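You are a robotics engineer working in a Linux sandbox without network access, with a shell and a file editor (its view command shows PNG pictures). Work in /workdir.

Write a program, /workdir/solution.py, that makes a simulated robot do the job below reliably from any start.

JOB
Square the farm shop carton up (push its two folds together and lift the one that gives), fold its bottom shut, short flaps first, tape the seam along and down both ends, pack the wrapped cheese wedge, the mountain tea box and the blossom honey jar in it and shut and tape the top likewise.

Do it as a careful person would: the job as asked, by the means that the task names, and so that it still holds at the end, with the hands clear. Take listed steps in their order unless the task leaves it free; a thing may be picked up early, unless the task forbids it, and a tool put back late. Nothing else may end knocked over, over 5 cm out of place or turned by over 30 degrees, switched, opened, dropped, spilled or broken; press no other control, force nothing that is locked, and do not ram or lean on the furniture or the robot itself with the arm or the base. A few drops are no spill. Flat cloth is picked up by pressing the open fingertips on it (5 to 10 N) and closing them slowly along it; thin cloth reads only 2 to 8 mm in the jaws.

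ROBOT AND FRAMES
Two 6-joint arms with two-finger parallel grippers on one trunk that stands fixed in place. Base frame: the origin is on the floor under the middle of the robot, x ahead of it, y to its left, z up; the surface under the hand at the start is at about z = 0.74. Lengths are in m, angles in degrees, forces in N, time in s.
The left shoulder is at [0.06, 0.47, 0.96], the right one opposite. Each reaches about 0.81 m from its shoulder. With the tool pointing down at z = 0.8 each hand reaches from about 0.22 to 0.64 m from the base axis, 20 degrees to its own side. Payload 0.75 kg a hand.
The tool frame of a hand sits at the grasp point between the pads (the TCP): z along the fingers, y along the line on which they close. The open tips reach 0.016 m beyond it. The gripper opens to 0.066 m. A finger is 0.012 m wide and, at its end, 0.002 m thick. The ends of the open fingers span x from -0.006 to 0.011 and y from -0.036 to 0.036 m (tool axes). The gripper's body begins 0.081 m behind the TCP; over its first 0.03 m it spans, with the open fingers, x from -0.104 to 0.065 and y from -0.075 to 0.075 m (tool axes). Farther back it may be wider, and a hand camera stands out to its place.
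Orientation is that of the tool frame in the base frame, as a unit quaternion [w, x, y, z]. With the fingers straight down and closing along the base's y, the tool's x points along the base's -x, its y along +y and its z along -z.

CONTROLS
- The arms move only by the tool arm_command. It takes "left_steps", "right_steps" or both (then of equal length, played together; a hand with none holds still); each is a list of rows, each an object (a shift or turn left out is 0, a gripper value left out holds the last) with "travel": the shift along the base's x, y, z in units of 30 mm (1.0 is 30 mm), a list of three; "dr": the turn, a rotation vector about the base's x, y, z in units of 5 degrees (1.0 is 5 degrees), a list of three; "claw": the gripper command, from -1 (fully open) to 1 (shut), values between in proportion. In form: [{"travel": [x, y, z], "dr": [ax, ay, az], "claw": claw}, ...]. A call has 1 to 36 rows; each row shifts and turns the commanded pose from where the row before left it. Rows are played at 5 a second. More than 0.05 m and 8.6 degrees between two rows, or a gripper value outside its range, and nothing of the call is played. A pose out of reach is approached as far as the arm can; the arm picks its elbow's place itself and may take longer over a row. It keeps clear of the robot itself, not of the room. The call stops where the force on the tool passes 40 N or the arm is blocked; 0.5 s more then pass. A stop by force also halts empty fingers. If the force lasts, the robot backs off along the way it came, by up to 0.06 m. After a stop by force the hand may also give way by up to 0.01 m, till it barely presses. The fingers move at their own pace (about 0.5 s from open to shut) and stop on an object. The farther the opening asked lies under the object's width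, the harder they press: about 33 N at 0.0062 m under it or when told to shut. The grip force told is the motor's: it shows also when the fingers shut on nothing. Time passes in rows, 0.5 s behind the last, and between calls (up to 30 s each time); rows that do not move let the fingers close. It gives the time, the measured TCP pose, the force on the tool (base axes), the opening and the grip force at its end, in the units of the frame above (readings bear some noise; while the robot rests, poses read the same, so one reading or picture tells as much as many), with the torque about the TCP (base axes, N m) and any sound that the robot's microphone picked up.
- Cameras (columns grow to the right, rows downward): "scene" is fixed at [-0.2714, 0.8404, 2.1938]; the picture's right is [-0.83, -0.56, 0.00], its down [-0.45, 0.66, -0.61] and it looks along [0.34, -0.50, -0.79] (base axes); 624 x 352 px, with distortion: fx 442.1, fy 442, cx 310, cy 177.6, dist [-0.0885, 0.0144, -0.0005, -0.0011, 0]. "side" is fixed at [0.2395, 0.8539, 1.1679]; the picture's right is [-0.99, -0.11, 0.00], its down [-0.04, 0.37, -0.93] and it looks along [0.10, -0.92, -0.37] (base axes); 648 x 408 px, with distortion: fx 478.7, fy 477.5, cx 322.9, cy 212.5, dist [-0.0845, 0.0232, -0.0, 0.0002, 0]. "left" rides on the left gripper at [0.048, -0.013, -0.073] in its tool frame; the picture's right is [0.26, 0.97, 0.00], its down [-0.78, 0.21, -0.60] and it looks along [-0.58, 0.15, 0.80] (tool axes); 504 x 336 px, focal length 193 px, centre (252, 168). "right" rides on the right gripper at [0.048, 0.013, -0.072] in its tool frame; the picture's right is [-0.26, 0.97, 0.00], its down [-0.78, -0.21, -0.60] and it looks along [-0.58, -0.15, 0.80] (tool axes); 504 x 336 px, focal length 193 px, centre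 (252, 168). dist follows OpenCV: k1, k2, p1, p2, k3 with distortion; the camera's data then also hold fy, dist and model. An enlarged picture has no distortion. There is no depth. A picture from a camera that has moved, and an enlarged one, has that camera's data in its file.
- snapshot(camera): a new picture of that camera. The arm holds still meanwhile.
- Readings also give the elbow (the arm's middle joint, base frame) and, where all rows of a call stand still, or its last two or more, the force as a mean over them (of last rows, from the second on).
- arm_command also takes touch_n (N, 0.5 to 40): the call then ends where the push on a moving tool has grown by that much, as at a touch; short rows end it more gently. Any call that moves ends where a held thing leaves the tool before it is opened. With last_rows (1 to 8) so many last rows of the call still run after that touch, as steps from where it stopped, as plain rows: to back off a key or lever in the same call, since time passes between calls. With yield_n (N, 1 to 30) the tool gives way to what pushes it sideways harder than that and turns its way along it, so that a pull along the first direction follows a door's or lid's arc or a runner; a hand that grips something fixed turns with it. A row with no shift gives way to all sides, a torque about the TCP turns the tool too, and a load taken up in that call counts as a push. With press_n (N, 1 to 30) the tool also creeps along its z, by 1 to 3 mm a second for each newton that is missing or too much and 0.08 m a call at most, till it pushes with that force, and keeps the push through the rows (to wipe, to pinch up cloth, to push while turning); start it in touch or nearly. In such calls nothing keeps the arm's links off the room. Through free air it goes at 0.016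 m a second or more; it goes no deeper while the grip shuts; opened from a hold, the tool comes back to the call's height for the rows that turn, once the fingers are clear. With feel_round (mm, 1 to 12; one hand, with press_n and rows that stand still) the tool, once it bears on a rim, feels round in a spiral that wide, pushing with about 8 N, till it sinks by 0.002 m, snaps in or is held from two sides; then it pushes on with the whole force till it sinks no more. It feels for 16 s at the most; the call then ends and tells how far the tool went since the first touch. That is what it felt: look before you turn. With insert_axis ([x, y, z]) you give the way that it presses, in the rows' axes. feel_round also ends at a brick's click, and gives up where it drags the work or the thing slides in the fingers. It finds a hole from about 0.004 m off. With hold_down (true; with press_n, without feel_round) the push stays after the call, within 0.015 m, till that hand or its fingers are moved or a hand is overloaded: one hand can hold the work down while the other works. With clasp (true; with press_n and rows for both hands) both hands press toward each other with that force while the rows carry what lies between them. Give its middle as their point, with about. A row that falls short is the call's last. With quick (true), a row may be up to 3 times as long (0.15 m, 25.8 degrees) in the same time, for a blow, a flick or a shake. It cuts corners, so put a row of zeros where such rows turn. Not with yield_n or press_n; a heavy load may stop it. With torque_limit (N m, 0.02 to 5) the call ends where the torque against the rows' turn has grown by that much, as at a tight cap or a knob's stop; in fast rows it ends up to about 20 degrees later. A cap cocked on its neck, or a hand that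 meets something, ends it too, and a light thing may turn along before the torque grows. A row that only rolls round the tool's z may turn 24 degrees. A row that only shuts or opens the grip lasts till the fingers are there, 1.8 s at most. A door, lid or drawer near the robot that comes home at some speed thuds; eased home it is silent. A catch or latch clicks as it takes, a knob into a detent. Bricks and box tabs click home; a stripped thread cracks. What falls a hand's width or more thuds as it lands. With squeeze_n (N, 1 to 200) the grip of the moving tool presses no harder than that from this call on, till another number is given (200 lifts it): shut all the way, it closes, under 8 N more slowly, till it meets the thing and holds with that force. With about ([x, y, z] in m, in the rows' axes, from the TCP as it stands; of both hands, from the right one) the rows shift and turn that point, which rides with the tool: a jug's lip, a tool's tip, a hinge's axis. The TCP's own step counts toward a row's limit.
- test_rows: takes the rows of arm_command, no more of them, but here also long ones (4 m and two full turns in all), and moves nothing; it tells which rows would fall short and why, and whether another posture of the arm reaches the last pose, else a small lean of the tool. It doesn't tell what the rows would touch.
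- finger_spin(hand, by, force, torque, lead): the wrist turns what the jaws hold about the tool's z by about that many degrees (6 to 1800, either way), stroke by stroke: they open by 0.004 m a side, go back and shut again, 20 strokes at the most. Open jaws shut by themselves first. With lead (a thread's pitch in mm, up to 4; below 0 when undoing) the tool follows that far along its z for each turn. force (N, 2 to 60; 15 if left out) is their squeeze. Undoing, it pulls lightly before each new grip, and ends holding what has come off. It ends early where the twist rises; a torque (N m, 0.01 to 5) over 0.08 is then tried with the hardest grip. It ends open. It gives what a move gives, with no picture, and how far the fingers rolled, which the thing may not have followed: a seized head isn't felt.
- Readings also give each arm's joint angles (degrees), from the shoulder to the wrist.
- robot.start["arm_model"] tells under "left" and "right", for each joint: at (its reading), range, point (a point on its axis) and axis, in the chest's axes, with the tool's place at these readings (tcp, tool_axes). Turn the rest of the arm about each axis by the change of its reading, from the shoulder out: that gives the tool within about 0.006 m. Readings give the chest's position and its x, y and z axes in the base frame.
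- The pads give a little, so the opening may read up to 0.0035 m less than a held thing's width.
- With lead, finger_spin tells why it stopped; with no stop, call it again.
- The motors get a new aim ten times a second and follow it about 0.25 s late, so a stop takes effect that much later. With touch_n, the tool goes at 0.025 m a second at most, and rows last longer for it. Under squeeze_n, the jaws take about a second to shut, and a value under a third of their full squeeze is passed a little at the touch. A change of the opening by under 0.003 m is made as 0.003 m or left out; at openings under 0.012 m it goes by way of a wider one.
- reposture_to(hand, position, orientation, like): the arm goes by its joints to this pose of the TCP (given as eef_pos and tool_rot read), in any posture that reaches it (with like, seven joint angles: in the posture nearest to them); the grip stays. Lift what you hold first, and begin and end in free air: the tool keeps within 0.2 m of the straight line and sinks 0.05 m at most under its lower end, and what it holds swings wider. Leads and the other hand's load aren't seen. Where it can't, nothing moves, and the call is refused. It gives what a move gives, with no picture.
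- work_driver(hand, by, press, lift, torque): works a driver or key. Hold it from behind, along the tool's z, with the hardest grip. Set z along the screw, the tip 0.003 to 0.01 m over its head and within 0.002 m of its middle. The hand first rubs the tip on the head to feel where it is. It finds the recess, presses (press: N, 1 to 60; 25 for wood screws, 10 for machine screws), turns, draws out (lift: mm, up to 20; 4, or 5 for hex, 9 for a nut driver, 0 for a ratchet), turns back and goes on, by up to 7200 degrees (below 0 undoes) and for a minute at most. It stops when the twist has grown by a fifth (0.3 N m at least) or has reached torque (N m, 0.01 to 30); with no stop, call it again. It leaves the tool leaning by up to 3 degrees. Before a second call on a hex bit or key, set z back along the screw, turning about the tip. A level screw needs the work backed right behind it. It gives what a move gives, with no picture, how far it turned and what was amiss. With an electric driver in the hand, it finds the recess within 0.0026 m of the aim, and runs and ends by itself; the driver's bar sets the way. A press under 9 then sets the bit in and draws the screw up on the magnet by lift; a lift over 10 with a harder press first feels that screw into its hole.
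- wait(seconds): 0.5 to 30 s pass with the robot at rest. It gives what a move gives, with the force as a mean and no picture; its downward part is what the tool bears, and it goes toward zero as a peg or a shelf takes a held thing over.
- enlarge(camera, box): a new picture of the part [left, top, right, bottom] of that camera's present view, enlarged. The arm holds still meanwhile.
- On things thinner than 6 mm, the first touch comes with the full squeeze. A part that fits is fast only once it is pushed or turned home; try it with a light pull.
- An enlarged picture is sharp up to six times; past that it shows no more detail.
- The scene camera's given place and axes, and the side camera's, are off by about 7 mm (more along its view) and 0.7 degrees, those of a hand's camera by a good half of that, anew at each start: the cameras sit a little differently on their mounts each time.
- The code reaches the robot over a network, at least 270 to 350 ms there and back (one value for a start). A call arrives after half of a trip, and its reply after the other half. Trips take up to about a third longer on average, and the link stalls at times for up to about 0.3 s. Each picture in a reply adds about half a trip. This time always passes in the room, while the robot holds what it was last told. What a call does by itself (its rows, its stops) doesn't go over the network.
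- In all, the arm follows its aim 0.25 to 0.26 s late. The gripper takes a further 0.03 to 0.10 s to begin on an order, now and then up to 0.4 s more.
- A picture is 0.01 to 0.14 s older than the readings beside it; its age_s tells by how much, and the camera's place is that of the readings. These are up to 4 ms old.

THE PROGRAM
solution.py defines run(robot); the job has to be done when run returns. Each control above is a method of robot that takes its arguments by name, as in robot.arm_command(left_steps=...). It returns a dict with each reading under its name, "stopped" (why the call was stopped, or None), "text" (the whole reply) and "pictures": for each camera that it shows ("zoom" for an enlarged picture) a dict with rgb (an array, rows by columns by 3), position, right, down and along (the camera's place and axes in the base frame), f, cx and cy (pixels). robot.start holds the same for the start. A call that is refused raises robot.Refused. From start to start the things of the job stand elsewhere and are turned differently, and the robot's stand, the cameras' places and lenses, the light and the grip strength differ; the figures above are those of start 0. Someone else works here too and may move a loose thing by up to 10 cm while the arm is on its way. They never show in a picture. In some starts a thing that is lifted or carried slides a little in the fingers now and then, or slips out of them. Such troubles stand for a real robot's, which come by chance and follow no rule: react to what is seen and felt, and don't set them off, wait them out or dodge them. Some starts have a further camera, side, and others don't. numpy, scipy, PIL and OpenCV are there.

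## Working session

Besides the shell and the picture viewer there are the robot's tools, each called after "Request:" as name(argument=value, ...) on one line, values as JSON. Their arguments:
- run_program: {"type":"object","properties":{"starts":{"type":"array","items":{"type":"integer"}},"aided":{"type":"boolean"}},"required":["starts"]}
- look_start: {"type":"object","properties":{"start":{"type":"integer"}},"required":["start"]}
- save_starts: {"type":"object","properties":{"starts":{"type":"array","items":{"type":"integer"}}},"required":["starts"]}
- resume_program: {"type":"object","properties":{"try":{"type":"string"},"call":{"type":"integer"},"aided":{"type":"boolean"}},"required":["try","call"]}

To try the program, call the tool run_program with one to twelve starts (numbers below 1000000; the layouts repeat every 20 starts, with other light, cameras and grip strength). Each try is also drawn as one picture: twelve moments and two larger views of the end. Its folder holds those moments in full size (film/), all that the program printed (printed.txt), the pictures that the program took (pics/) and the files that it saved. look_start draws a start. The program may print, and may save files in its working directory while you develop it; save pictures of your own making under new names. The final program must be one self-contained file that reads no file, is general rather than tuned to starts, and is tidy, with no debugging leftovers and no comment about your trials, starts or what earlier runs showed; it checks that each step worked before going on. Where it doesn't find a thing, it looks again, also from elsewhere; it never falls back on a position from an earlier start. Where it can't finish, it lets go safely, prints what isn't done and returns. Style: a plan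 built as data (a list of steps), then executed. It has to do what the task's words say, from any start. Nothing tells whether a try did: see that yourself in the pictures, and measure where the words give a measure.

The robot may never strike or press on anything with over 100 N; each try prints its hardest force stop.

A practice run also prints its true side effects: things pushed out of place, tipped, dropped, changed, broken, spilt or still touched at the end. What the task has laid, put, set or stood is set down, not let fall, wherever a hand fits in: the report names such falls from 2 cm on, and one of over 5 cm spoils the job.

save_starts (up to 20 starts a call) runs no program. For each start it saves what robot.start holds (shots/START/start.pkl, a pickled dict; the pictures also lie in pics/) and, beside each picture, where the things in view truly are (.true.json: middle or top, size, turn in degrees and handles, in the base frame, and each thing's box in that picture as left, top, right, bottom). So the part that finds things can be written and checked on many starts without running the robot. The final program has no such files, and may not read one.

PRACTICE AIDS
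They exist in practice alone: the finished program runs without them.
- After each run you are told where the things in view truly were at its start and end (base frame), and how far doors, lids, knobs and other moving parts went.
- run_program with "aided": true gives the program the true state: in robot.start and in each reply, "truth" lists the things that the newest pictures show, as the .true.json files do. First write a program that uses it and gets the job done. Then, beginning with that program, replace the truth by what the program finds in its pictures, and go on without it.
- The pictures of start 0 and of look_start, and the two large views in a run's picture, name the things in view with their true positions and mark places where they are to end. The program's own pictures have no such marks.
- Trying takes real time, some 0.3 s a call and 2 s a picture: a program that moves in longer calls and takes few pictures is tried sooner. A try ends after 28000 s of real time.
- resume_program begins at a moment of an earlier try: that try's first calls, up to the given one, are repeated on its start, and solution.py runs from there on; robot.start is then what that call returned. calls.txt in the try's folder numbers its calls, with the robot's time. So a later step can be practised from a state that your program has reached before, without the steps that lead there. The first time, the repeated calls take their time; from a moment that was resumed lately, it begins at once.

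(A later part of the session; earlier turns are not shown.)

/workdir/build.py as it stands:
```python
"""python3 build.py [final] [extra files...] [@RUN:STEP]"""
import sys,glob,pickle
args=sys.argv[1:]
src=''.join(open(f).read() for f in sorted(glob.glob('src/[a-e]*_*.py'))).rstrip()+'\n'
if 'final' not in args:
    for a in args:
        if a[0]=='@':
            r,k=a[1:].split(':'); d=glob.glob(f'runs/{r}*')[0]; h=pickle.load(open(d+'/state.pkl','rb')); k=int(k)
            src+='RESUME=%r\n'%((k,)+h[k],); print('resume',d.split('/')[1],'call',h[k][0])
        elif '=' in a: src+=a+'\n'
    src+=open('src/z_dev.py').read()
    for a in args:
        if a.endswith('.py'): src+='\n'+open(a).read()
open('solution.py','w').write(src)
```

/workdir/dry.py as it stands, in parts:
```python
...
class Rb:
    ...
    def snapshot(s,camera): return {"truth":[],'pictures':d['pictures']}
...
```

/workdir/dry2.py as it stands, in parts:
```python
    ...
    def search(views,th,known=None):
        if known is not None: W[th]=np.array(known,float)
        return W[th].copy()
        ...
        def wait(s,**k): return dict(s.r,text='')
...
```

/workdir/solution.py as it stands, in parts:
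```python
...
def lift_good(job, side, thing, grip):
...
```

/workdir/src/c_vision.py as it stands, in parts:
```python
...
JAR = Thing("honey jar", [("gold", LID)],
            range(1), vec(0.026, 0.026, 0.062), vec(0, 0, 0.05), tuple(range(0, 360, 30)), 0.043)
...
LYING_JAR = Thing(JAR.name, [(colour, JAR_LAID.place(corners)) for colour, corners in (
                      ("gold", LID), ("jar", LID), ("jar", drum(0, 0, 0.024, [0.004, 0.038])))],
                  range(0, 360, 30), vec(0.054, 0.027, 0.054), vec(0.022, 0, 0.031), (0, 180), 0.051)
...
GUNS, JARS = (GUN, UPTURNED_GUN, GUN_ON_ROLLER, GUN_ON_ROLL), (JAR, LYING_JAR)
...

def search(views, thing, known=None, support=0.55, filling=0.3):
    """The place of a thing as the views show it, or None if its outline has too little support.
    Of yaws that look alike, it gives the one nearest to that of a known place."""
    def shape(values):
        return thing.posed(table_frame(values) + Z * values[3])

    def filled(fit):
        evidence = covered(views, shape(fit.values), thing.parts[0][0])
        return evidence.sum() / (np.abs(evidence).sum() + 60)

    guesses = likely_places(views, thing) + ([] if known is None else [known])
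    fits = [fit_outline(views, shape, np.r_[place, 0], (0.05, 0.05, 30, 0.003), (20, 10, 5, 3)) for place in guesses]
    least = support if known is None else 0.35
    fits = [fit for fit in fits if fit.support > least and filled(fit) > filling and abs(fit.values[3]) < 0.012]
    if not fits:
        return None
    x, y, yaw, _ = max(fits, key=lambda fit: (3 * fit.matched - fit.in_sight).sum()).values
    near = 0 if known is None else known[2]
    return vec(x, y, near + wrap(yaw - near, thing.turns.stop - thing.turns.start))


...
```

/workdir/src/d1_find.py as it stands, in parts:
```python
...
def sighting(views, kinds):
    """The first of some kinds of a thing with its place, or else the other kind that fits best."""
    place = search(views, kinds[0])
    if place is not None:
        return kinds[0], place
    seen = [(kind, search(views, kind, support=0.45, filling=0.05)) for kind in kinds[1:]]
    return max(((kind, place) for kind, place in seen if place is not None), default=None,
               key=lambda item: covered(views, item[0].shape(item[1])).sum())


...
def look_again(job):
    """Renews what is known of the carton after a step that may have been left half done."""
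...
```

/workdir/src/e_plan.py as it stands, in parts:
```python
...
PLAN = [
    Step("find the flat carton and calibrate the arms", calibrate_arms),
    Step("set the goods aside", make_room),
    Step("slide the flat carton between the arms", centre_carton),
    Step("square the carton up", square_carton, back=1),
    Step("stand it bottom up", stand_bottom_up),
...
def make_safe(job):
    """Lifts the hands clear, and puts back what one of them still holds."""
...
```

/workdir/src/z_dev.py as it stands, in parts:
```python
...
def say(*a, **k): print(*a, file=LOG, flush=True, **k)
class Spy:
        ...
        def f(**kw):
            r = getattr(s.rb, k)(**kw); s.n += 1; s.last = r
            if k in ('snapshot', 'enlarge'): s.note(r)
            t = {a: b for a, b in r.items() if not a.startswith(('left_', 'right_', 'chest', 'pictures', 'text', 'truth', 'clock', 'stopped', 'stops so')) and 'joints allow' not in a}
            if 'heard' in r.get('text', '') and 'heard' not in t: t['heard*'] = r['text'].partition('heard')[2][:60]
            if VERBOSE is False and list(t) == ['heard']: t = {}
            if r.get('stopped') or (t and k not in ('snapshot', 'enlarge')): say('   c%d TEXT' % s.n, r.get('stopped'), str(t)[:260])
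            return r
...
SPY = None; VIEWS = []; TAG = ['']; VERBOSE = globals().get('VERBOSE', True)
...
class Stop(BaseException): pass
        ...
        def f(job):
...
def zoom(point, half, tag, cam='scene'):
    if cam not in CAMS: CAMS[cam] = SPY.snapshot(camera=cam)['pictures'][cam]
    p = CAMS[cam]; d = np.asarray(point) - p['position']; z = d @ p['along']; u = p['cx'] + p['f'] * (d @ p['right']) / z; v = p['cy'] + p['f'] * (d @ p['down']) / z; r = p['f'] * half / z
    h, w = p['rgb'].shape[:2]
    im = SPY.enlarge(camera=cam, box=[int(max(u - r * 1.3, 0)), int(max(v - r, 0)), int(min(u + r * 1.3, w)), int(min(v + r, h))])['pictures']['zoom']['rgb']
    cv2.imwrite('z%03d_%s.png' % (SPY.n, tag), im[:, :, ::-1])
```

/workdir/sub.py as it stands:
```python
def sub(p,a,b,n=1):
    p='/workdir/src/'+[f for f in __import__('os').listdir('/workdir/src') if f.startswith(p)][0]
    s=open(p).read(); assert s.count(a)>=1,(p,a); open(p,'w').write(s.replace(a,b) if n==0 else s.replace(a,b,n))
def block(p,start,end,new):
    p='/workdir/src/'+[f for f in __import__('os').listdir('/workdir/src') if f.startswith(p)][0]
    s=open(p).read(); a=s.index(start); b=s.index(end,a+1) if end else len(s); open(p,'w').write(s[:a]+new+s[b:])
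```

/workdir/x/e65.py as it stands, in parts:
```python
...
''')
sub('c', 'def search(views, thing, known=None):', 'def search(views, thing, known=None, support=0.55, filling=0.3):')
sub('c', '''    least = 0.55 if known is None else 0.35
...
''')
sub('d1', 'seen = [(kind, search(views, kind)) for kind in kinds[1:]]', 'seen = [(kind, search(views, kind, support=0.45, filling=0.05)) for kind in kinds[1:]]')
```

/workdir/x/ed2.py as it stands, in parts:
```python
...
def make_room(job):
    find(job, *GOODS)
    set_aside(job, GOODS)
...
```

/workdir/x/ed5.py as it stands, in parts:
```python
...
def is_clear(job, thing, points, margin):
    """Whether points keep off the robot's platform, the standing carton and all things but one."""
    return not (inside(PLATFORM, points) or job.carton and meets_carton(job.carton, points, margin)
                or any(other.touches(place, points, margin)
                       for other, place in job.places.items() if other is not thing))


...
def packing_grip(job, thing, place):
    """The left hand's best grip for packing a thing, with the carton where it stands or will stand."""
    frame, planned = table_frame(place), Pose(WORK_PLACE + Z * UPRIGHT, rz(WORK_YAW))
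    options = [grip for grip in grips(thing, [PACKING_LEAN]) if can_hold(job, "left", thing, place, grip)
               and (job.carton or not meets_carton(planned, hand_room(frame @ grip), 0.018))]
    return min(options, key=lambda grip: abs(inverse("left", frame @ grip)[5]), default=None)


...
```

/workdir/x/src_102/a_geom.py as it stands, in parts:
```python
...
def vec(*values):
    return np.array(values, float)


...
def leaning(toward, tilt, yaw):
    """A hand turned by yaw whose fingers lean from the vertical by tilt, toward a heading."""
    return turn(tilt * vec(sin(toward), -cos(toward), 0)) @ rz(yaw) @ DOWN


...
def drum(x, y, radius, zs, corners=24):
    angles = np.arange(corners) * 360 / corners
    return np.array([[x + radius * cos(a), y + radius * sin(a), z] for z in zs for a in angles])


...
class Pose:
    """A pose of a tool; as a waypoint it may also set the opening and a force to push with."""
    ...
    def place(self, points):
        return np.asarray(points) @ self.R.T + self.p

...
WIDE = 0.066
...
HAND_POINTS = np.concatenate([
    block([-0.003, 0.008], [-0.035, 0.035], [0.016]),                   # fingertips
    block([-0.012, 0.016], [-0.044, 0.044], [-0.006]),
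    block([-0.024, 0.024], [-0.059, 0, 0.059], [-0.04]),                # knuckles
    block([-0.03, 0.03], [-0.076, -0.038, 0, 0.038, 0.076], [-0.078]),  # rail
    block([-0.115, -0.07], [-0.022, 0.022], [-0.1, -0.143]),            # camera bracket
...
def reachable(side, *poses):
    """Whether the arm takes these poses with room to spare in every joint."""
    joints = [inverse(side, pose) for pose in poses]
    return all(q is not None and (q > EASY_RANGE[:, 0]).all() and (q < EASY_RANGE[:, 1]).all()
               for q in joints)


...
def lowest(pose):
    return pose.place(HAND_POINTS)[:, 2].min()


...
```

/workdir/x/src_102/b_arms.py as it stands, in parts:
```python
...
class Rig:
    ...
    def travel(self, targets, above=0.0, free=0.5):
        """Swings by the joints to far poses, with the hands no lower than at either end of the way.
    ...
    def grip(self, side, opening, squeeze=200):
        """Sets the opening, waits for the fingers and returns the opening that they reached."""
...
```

View /workdir/v/a.png

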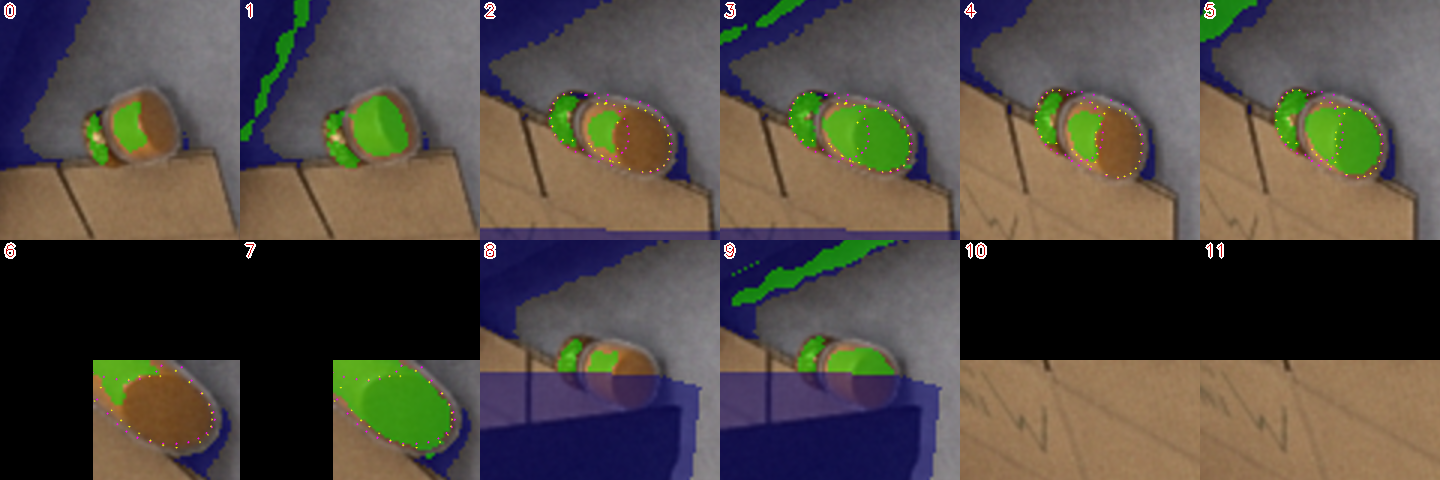

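```bash
cd /workdir; cat > x/e66.py <<'E'
from sub import *
sub('c', 'def search(views, thing, known=None, support=0.55, filling=0.3):', 'def search(views, thing, known=None):')
sub('c', '''    least = support if known is None else 0.35
''', '''    least, filling = (0.45, 0.05) if thing in GUNS[1:] + JARS[1:] else (0.55, 0.3)
    least = least if known is None else 0.35
''')
sub('d1', 'search(views, kind, support=0.45, filling=0.05)', 'search(views, kind)')
sub('c', 'drum(0, 0, 0.024, [0.004, 0.038])', 'drum(0, 0, 0.023, [0.004, 0.037])')
E
PYTHONPATH=. python3 x/e66.py; cat > x/p3.py <<'E'
def _t(job):
    rig=job.rig; rng=np.random.default_rng(int(abs(job.lying[0])*1e5))
    def tr(tag=''):
        SPY.snapshot(camera='scene'); t=SPY.fresh.get('blossom honey jar'); say('   JAR c%d'%SPY.n,tag,t and (t['centre'],t['yaw'],t['tilt'])); t and zoom(t['centre'],.12,'jar')
    for k in range(3):
        try:
            say('#### drop',k); grip=packing_grip(job,JAR,job.places[JAR]); lift_good(job,'left',JAR,grip)
            for _ in range(99):
                y=rng.uniform(-150,30); p=Pose(vec(rng.uniform(.33,.47),rng.uniform(.08,.2),.8),leaning(y+rng.choice([-90,90]),50,y))
                if reachable('left',p) and lowest(p)>.76 and is_clear(job,JAR,p.place(HAND_POINTS),.01): break
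            rig.travel({'left':p},above=.9); rig.grip('left',WIDE); rig.wait(2); rig['left'].opening=0; tr('dropped')
            make_safe(job); look_again(job); make_room(job); tr('back')
        except Exception as e:
            say('FAILED c%d'%SPY.n,repr(e),[f.name + ':%d' % f.lineno for f in traceback.extract_tb(e.__traceback__)][1:6]); tr('end'); break
    raise Stop
PLAN[2].action=_t
E
python3 build.py; python3 dry2.py 0 2>&1 | grep -v "^The carton is\|^calls\|^Not done\|^Could" | tail -4; python3 build.py x/p3.py
```

```text
0 cpu 7 clock 1355
   == 5 fold the bottom's !!! c93 ['gap 0.027']
   == 8 fold the bottom's !!! c107 ['gap 0.026']
```

Request:
run_program(starts=[2,8,13], aided=true)

```text
start 2: the program ran to its end; ended at 386 s after 143 calls; force stops 0; side effects: none; picture: runs/103_start2/film.png
truly, at the start (base frame, m): farm shop carton middle [0.465, -0.086, 0.742], turned -98.0 degrees; wrapped cheese wedge middle [0.246, 0.128, 0.76], turned 143.0 degrees; farm shop carton inside top [0.421, -0.08, 0.818], turned -98.0 degrees; mountain tea box middle [0.388, 0.207, 0.76], turned -94.0 degrees; blossom honey jar middle [0.464, 0.077, 0.771], turned 82.0 degrees; farm shop carton back bottom flap middle [0.357, -0.222, 0.751], turned to 0.0 degrees (shut 90.0, open 0.0); farm shop carton front bottom flap middle [0.377, -0.074, 0.742], turned to 0.0 degrees (shut 90.0, open 0.0); farm shop carton right bottom flap middle [0.356, -0.258, 0.744], turned to -0.0 degrees (shut 90.0, open 0.0); farm shop carton left bottom flap middle [0.385, -0.039, 0.748], turned to 0.0 degrees (shut 90.0, open 0.0); farm shop carton back wall middle [0.445, -0.234, 0.751], turned to 178.0 degrees (shut 90.0, open 0.0); farm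 shop carton right wall middle [0.44, -0.269, 0.744], turned to 2.0 degrees (shut 90.0, open 0.0); farm shop carton left wall middle [0.469, -0.051, 0.748], turned to 2.0 degrees (shut 90.0, open 0.0); farm shop carton back top flap middle [0.533, -0.246, 0.751], turned to 0.0 degrees (shut 90.0, open 0.0); farm shop carton front top flap middle [0.553, -0.098, 0.742], turned to 0.0 degrees (shut 90.0, open 0.0); farm shop carton right top flap middle [0.524, -0.28, 0.744], turned to -0.0 degrees (shut 90.0, open 0.0); farm shop carton left top flap middle [0.554, -0.062, 0.748], turned to 0.0 degrees (shut 90.0, open 0.0)
truly, at the end (base frame, m): farm shop carton middle [0.465, -0.086, 0.742], turned -98.0 degrees; wrapped cheese wedge middle [0.573, 0.258, 0.76], turned 1.0 degrees; farm shop carton inside top [0.421, -0.08, 0.818], turned -98.0 degrees; mountain tea box middle [0.574, 0.167, 0.76], turned -179.0 degrees; blossom honey jar middle [0.432, 0.186, 0.765], turned -162.0 degrees; farm shop carton left bottom flap middle [0.385, -0.039, 0.748], turned to 0.0 degrees (shut 90.0, open 0.0); farm shop carton left wall middle [0.469, -0.051, 0.748], turned to 2.0 degrees (shut 90.0, open 0.0); farm shop carton front bottom flap middle [0.377, -0.074, 0.742], turned to 0.0 degrees (shut 90.0, open 0.0); farm shop carton left top flap middle [0.554, -0.062, 0.748], turned to 0.0 degrees (shut 90.0, open 0.0); farm shop carton back bottom flap middle [0.357, -0.222, 0.751], turned to 0.0 degrees (shut 90.0, open 0.0); farm shop carton right bottom flap middle [0.356, -0.258, 0.744], turned to -0.0 degrees (shut 90.0, open 0.0); farm shop carton back wall middle [0.445, -0.234, 0.751], turned to 178.0 degrees (shut 90.0, open 0.0); farm shop carton front top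 flap middle [0.553, -0.098, 0.742], turned to 0.0 degrees (shut 90.0, open 0.0); farm shop carton right wall middle [0.44, -0.269, 0.744], turned to 2.0 degrees (shut 90.0, open 0.0)
truly, parts that move: farm shop carton back bottom flap turns from 90 (shut) to 0 (open) degrees: 0 at the start, 0 to 0 on the way, 0 at the end; farm shop carton front bottom flap turns from 90 (shut) to 0 (open) degrees: 0 at the start, 0 to 0 on the way, 0 at the end; farm shop carton right bottom flap turns from 90 (shut) to 0 (open) degrees: -0 at the start, -0 to -0 on the way, -0 at the end; farm shop carton left bottom flap turns from 90 (shut) to 0 (open) degrees: 0 at the start, 0 to 0 on the way, 0 at the end; farm shop carton back wall turns from 90 (shut) to 0 (open) degrees: 178 at the start, 178 to 178 on the way, 178 at the end; farm shop carton right wall turns from 90 (shut) to 0 (open) degrees: 2 at the start, 2 to 2 on the way, 2 at the end; farm shop carton left wall turns from 90 (shut) to 0 (open) degrees: 2 at the start, 2 to 2 on the way, 2 at the end; farm shop carton back top flap turns from 90 (shut) to 0 (open) degrees: 0 at the start, 0 to 0 on the way, 0 at the end
calls 143

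start 8: the program ran to its end; ended at 368 s after 142 calls; force stops 0; side effects: none; picture: runs/103_start8/film.png
truly, at the start (base frame, m): farm shop carton middle [0.356, -0.258, 0.742], turned -128.0 degrees; wrapped cheese wedge middle [0.397, 0.005, 0.76], turned 82.0 degrees; farm shop carton inside top [0.321, -0.231, 0.818], turned -128.0 degrees; mountain tea box middle [0.523, 0.071, 0.76], turned -74.0 degrees; blossom honey jar middle [0.296, -0.066, 0.771], turned 18.0 degrees; farm shop carton back wall middle [0.264, -0.376, 0.751], turned to 178.0 degrees (shut 90.0, open 0.0); farm shop carton back top flap middle [0.334, -0.431, 0.751], turned to 0.0 degrees (shut 90.0, open 0.0); farm shop carton back bottom flap middle [0.194, -0.322, 0.751], turned to 0.0 degrees (shut 90.0, open 0.0); farm shop carton left bottom flap middle [0.311, -0.178, 0.748], turned to 0.0 degrees (shut 90.0, open 0.0); farm shop carton left wall middle [0.378, -0.23, 0.748], turned to 2.0 degrees (shut 90.0, open 0.0); farm shop carton front top flap middle [0.426, -0.313, 0.742], turned to 0.0 degrees (shut 90.0, open 0.0); farm shop carton front bottom flap middle [0.286, -0.203, 0.742], turned to 0.0 degrees (shut 90.0, open 0.0); farm shop carton left top flap middle [0.445, -0.282, 0.748], turned to 0.0 degrees (shut 90.0, open 0.0); leaflet middle [0.647, -0.309, 0.873], turned -101.0 degrees
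truly, at the end (base frame, m): farm shop carton middle [0.356, -0.258, 0.742], turned -128.0 degrees; wrapped cheese wedge middle [0.572, 0.261, 0.76], turned 179.0 degrees; farm shop carton inside top [0.321, -0.231, 0.818], turned -128.0 degrees; mountain tea box middle [0.574, 0.17, 0.76], turned 0.0 degrees; blossom honey jar middle [0.393, 0.059, 0.765], turned -62.0 degrees; farm shop carton back top flap middle [0.334, -0.431, 0.751], turned to 0.0 degrees (shut 90.0, open 0.0); farm shop carton back wall middle [0.264, -0.376, 0.751], turned to 178.0 degrees (shut 90.0, open 0.0); farm shop carton back bottom flap middle [0.194, -0.322, 0.751], turned to 0.0 degrees (shut 90.0, open 0.0); farm shop carton front top flap middle [0.426, -0.313, 0.742], turned to 0.0 degrees (shut 90.0, open 0.0); farm shop carton left top flap middle [0.445, -0.282, 0.748], turned to 0.0 degrees (shut 90.0, open 0.0); farm shop carton left wall middle [0.378, -0.23, 0.748], turned to 2.0 degrees (shut 90.0, open 0.0); farm shop carton front bottom flap middle [0.286, -0.203, 0.742], turned to 0.0 degrees (shut 90.0, open 0.0); farm shop carton left bottom flap middle [0.311, -0.178, 0.748], turned to 0.0 degrees (shut 90.0, open 0.0); red tape gun middle [0.465, -0.659, 0.769], turned -6.0 degrees; leaflet middle [0.647, -0.309, 0.873], turned -101.0 degrees
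truly, parts that move: farm shop carton back wall turns from 90 (shut) to 0 (open) degrees: 178 at the start, 178 to 178 on the way, 178 at the end; farm shop carton back top flap turns from 90 (shut) to 0 (open) degrees: 0 at the start, 0 to 0 on the way, 0 at the end; farm shop carton back bottom flap turns from 90 (shut) to 0 (open) degrees: 0 at the start, 0 to 0 on the way, 0 at the end; farm shop carton left bottom flap turns from 90 (shut) to 0 (open) degrees: 0 at the start, 0 to 0 on the way, 0 at the end; farm shop carton left wall turns from 90 (shut) to 0 (open) degrees: 2 at the start, 2 to 2 on the way, 2 at the end; farm shop carton front top flap turns from 90 (shut) to 0 (open) degrees: 0 at the start, 0 to 0 on the way, 0 at the end; farm shop carton front bottom flap turns from 90 (shut) to 0 (open) degrees: 0 at the start, 0 to 0 on the way, 0 at the end; farm shop carton left top flap turns from 90 (shut) to 0 (open) degrees: 0 at the start, 0 to 0 on the way, 0 at the end
calls 142

start 13: the program ran to its end; ended at 534 s after 214 calls; force stops 0; side effects: none; picture: runs/103_start13/film.png
truly, at the start (base frame, m): farm shop carton middle [0.289, -0.163, 0.742], turned -102.0 degrees; wrapped cheese wedge middle [0.319, 0.043, 0.76], turned -30.0 degrees; farm shop carton inside top [0.245, -0.154, 0.818], turned -102.0 degrees; mountain tea box middle [0.492, -0.062, 0.76], turned 52.0 degrees; blossom honey jar middle [0.393, 0.209, 0.771], turned -17.0 degrees; farm shop carton back top flap middle [0.345, -0.328, 0.751], turned to 0.0 degrees (shut 90.0, open 0.0); farm shop carton front top flap middle [0.376, -0.181, 0.742], turned to 0.0 degrees (shut 90.0, open 0.0); farm shop carton left top flap middle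 [0.379, -0.146, 0.748], turned to 0.0 degrees (shut 90.0, open 0.0); farm shop carton back wall middle [0.258, -0.31, 0.751], turned to 178.0 degrees (shut 90.0, open 0.0); farm shop carton left wall middle [0.296, -0.129, 0.748], turned to 2.0 degrees (shut 90.0, open 0.0); leaflet middle [0.684, -0.249, 0.873], turned -87.0 degrees; farm shop carton left bottom flap middle [0.212, -0.112, 0.748], turned to 0.0 degrees (shut 90.0, open 0.0); farm shop carton back bottom flap middle [0.171, -0.292, 0.751], turned to 0.0 degrees (shut 90.0, open 0.0); farm shop carton front bottom flap middle [0.202, -0.145, 0.742], turned to 0.0 degrees (shut 90.0, open 0.0); red tape gun middle [0.408, -0.596, 0.769], turned -13.0 degrees
truly, at the end (base frame, m): farm shop carton middle [0.289, -0.163, 0.742], turned -102.0 degrees; wrapped cheese wedge middle [0.575, 0.267, 0.76], turned 1.0 degrees; farm shop carton inside top [0.245, -0.154, 0.818], turned -102.0 degrees; mountain tea box middle [0.577, 0.176, 0.76], turned 0.0 degrees; blossom honey jar middle [0.333, 0.131, 0.765], turned 7.0 degrees; farm shop carton left top flap middle [0.379, -0.146, 0.748], turned to 0.0 degrees (shut 90.0, open 0.0); farm shop carton left wall middle [0.296, -0.129, 0.748], turned to 2.0 degrees (shut 90.0, open 0.0); farm shop carton front top flap middle [0.376, -0.181, 0.742], turned to 0.0 degrees (shut 90.0, open 0.0); farm shop carton back top flap middle [0.345, -0.328, 0.751], turned to 0.0 degrees (shut 90.0, open 0.0); farm shop carton back wall middle [0.258, -0.31, 0.751], turned to 178.0 degrees (shut 90.0, open 0.0); farm shop carton left bottom flap middle [0.212, -0.112, 0.748], turned to 0.0 degrees (shut 90.0, open 0.0); farm shop carton front bottom flap middle [0.202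, -0.145, 0.742], turned to 0.0 degrees (shut 90.0, open 0.0); farm shop carton back bottom flap middle [0.171, -0.292, 0.751], turned to 0.0 degrees (shut 90.0, open 0.0)
truly, parts that move: farm shop carton back top flap turns from 90 (shut) to 0 (open) degrees: 0 at the start, 0 to 0 on the way, 0 at the end; farm shop carton front top flap turns from 90 (shut) to 0 (open) degrees: 0 at the start, 0 to 0 on the way, 0 at the end; farm shop carton left top flap turns from 90 (shut) to 0 (open) degrees: 0 at the start, 0 to 0 on the way, 0 at the end; farm shop carton back wall turns from 90 (shut) to 0 (open) degrees: 178 at the start, 178 to 178 on the way, 178 at the end; farm shop carton left wall turns from 90 (shut) to 0 (open) degrees: 2 at the start, 2 to 2 on the way, 2 at the end; farm shop carton left bottom flap turns from 90 (shut) to 0 (open) degrees: 0 at the start, 0 to 0 on the way, 0 at the end; farm shop carton back bottom flap turns from 90 (shut) to 0 (open) degrees: 0 at the start, 0 to 0 on the way, 0 at the end; farm shop carton front bottom flap turns from 90 (shut) to 0 (open) degrees: 0 at the start, 0 to 0 on the way, 0 at the end
calls 214
```

```bash
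cd /workdir; for d in runs/103_*; do echo $d; grep "JAR\|FAIL\|TEXT [^N]\|-> stand\|HELD.*jar" $d/log.txt | cut -c1-170; done
```

```text
runs/103_start13
   HELD c74 honey jar [ 3. -1. -1.  1.] sup 0.80 err mm [ 5. -5.  0.]
   JAR c123 dropped ([0.464, -0.014, 0.765], -105.0, 97)
   -> stand_jar_up c139
   HELD c150 honey jar [ 0.  0. -2.  1.] sup 0.93 err mm [ 3. -3.  1.]
   HELD c166 honey jar [-4. -1. -1.  2.] sup 0.68 err mm [ 7. -4.  2.]
   JAR c172 back ([0.243, 0.223, 0.771], -44.0, 0)
   JAR c185 dropped ([0.35, 0.119, 0.777], 71.0, 52)
FAILED c212 Failed('not found: the honey jar') ['make_room:1280', 'find:924']
   JAR c213 end ([0.333, 0.131, 0.765], 7.0, 97)
runs/103_start2
   HELD c93 honey jar [ 2. -2. -1.  2.] sup 0.74 err mm [7. 3. 1.]
   JAR c111 dropped ([0.437, 0.167, 0.777], -155.0, 49)
FAILED c141 Failed('not found: the honey jar') ['make_room:1280', 'find:924']
   JAR c142 end ([0.432, 0.186, 0.765], -162.0, 97)
runs/103_start8
   HELD c90 honey jar [-1.  1. -1.  4.] sup 0.86 err mm [ 7. -1. -0.]
   JAR c107 dropped ([0.393, 0.059, 0.765], -62.0, 97)
   -> stand_jar_up c136
   -> stand_jar_up c140
   FAILED in stand_jar_up c140 Failed('no hand can get at the fallen jar') ['stand_jar_up:1241']
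FAILED c140 Failed('no hand can get at the fallen jar') ['make_room:1281', 'set_aside:1259', 'g:2378', 'stand_jar_up:1241']
   JAR c141 end ([0.393, 0.059, 0.765], -62.0, 97)
```

```bash
cd /workdir && ls && wc -l src/*.py && cat x/p3.py && cat t68.py
```

```text
build.py
cal1.py
cal2.py
clr.py
dev.py
dry.py
dry2.py
grid.py
kp.py
lg.sh
log.txt
lst.py
lst2.py
mk.py
mos.py
pics
plot.py
reach.py
runs
shots
solution.py
src
st.sh
start0
sub.py
t1.py
t10.py
t11.py
t12.py
t13.py
t14.py
t15.py
t16.py
t17.py
t18.py
t19.py
t2.py
t20.py
t21.py
t22.py
t23.py
t24.py
t25.py
t26.py
t27.py
t28.py
t29.py
t3.py
t30.py
t31.py
t32.py
t33.py
t34.py
t35.py
t36.py
t37.py
t38.py
t39.py
t4.py
t40.py
t41.py
t42.py
t5.py
t50.py
t51.py
t52.py
t53.py
t54.py
t55.py
t56.py
t57.py
t58.py
t59.py
t6.py
t60.py
t61.py
t62.py
t63.py
t64.py
t65.py
t66.py
t67.py
t68.py
t7.py
t8.py
t9.py
tl.sh
tp.sh
tq.sh
v
vd.py
x
   213 src/a_geom.py
   219 src/b_arms.py
   408 src/c_vision.py
   166 src/d1_find.py
   275 src/d2_goods.py
   238 src/d3_carton.py
   186 src/d4_flaps.py
   463 src/d5_tape.py
   106 src/e_plan.py
   144 src/z_dev.py
  2418 total
def _t(job):
    rig=job.rig; rng=np.random.default_rng(int(abs(job.lying[0])*1e5))
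    def tr(tag=''):
        SPY.snapshot(camera='scene'); t=SPY.fresh.get('blossom honey jar'); say('   JAR c%d'%SPY.n,tag,t and (t['centre'],t['yaw'],t['tilt'])); t and zoom(t['centre'],.12,'jar')
    for k in range(3):
        try:
            say('#### drop',k); grip=packing_grip(job,JAR,job.places[JAR]); lift_good(job,'left',JAR,grip)
            for _ in range(99):
                y=rng.uniform(-150,30); p=Pose(vec(rng.uniform(.33,.47),rng.uniform(.08,.2),.8),leaning(y+rng.choice([-90,90]),50,y))
                if reachable('left',p) and lowest(p)>.76 and is_clear(job,JAR,p.place(HAND_POINTS),.01): break
            rig.travel({'left':p},above=.9); rig.grip('left',WIDE); rig.wait(2); rig['left'].opening=0; tr('dropped')
            make_safe(job); look_again(job); make_room(job); tr('back')
        except Exception as e:
            say('FAILED c%d'%SPY.n,repr(e),[f.name + ':%d' % f.lineno for f in traceback.extract_tb(e.__traceback__)][1:6]); tr('end'); break
    raise Stop
PLAN[2].action=_t
from vd import *
R=[r for r in recs(sys.argv[1]) if r['n'] in map(int,sys.argv[2:])]; A=arms(); ims=[]; kind=S.LYING_JAR
for r in R:
    v=mkview(r,A,True); t=[t for k,t in r['truth'].items() if 'jar' in k][0]
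    L=S.likely_places([v],kind); print(r['n'],t['centre'],'blobs',np.round(S.blobs(v,'gold',.76),3).tolist(),'likely',np.array(L).round(2).tolist()[:2])
    def shape(values): return kind.posed(S.table_frame(values)+S.Z*values[3])
    fits=[S.fit_outline([v],shape,np.r_[p,0],(.05,.05,30,.003),(20,10,5,3)) for p in L]
    for f in fits[:3]:
        e=S.covered([v],shape(f.values),'gold'); print('  ',f.values,round(f.support,2),f.matched,f.in_sight,e.sum(),np.abs(e).sum())
    f=max(fits,key=lambda f:f.support,default=None); p=v.project(np.array(t['centre'])).astype(int); p=np.clip(p,0,(503,335))
    for c in ('gold','jar'):
        im=cv2.copyMakeBorder(show(v,f and shape(f.values),c,4),240,240,240,240,0); ims.append(im[4*(p[1]+20):4*(p[1]+100),4*(p[0]+20):4*(p[0]+100)].copy())
mosaic(ims,'v/a.png',6,240)
```

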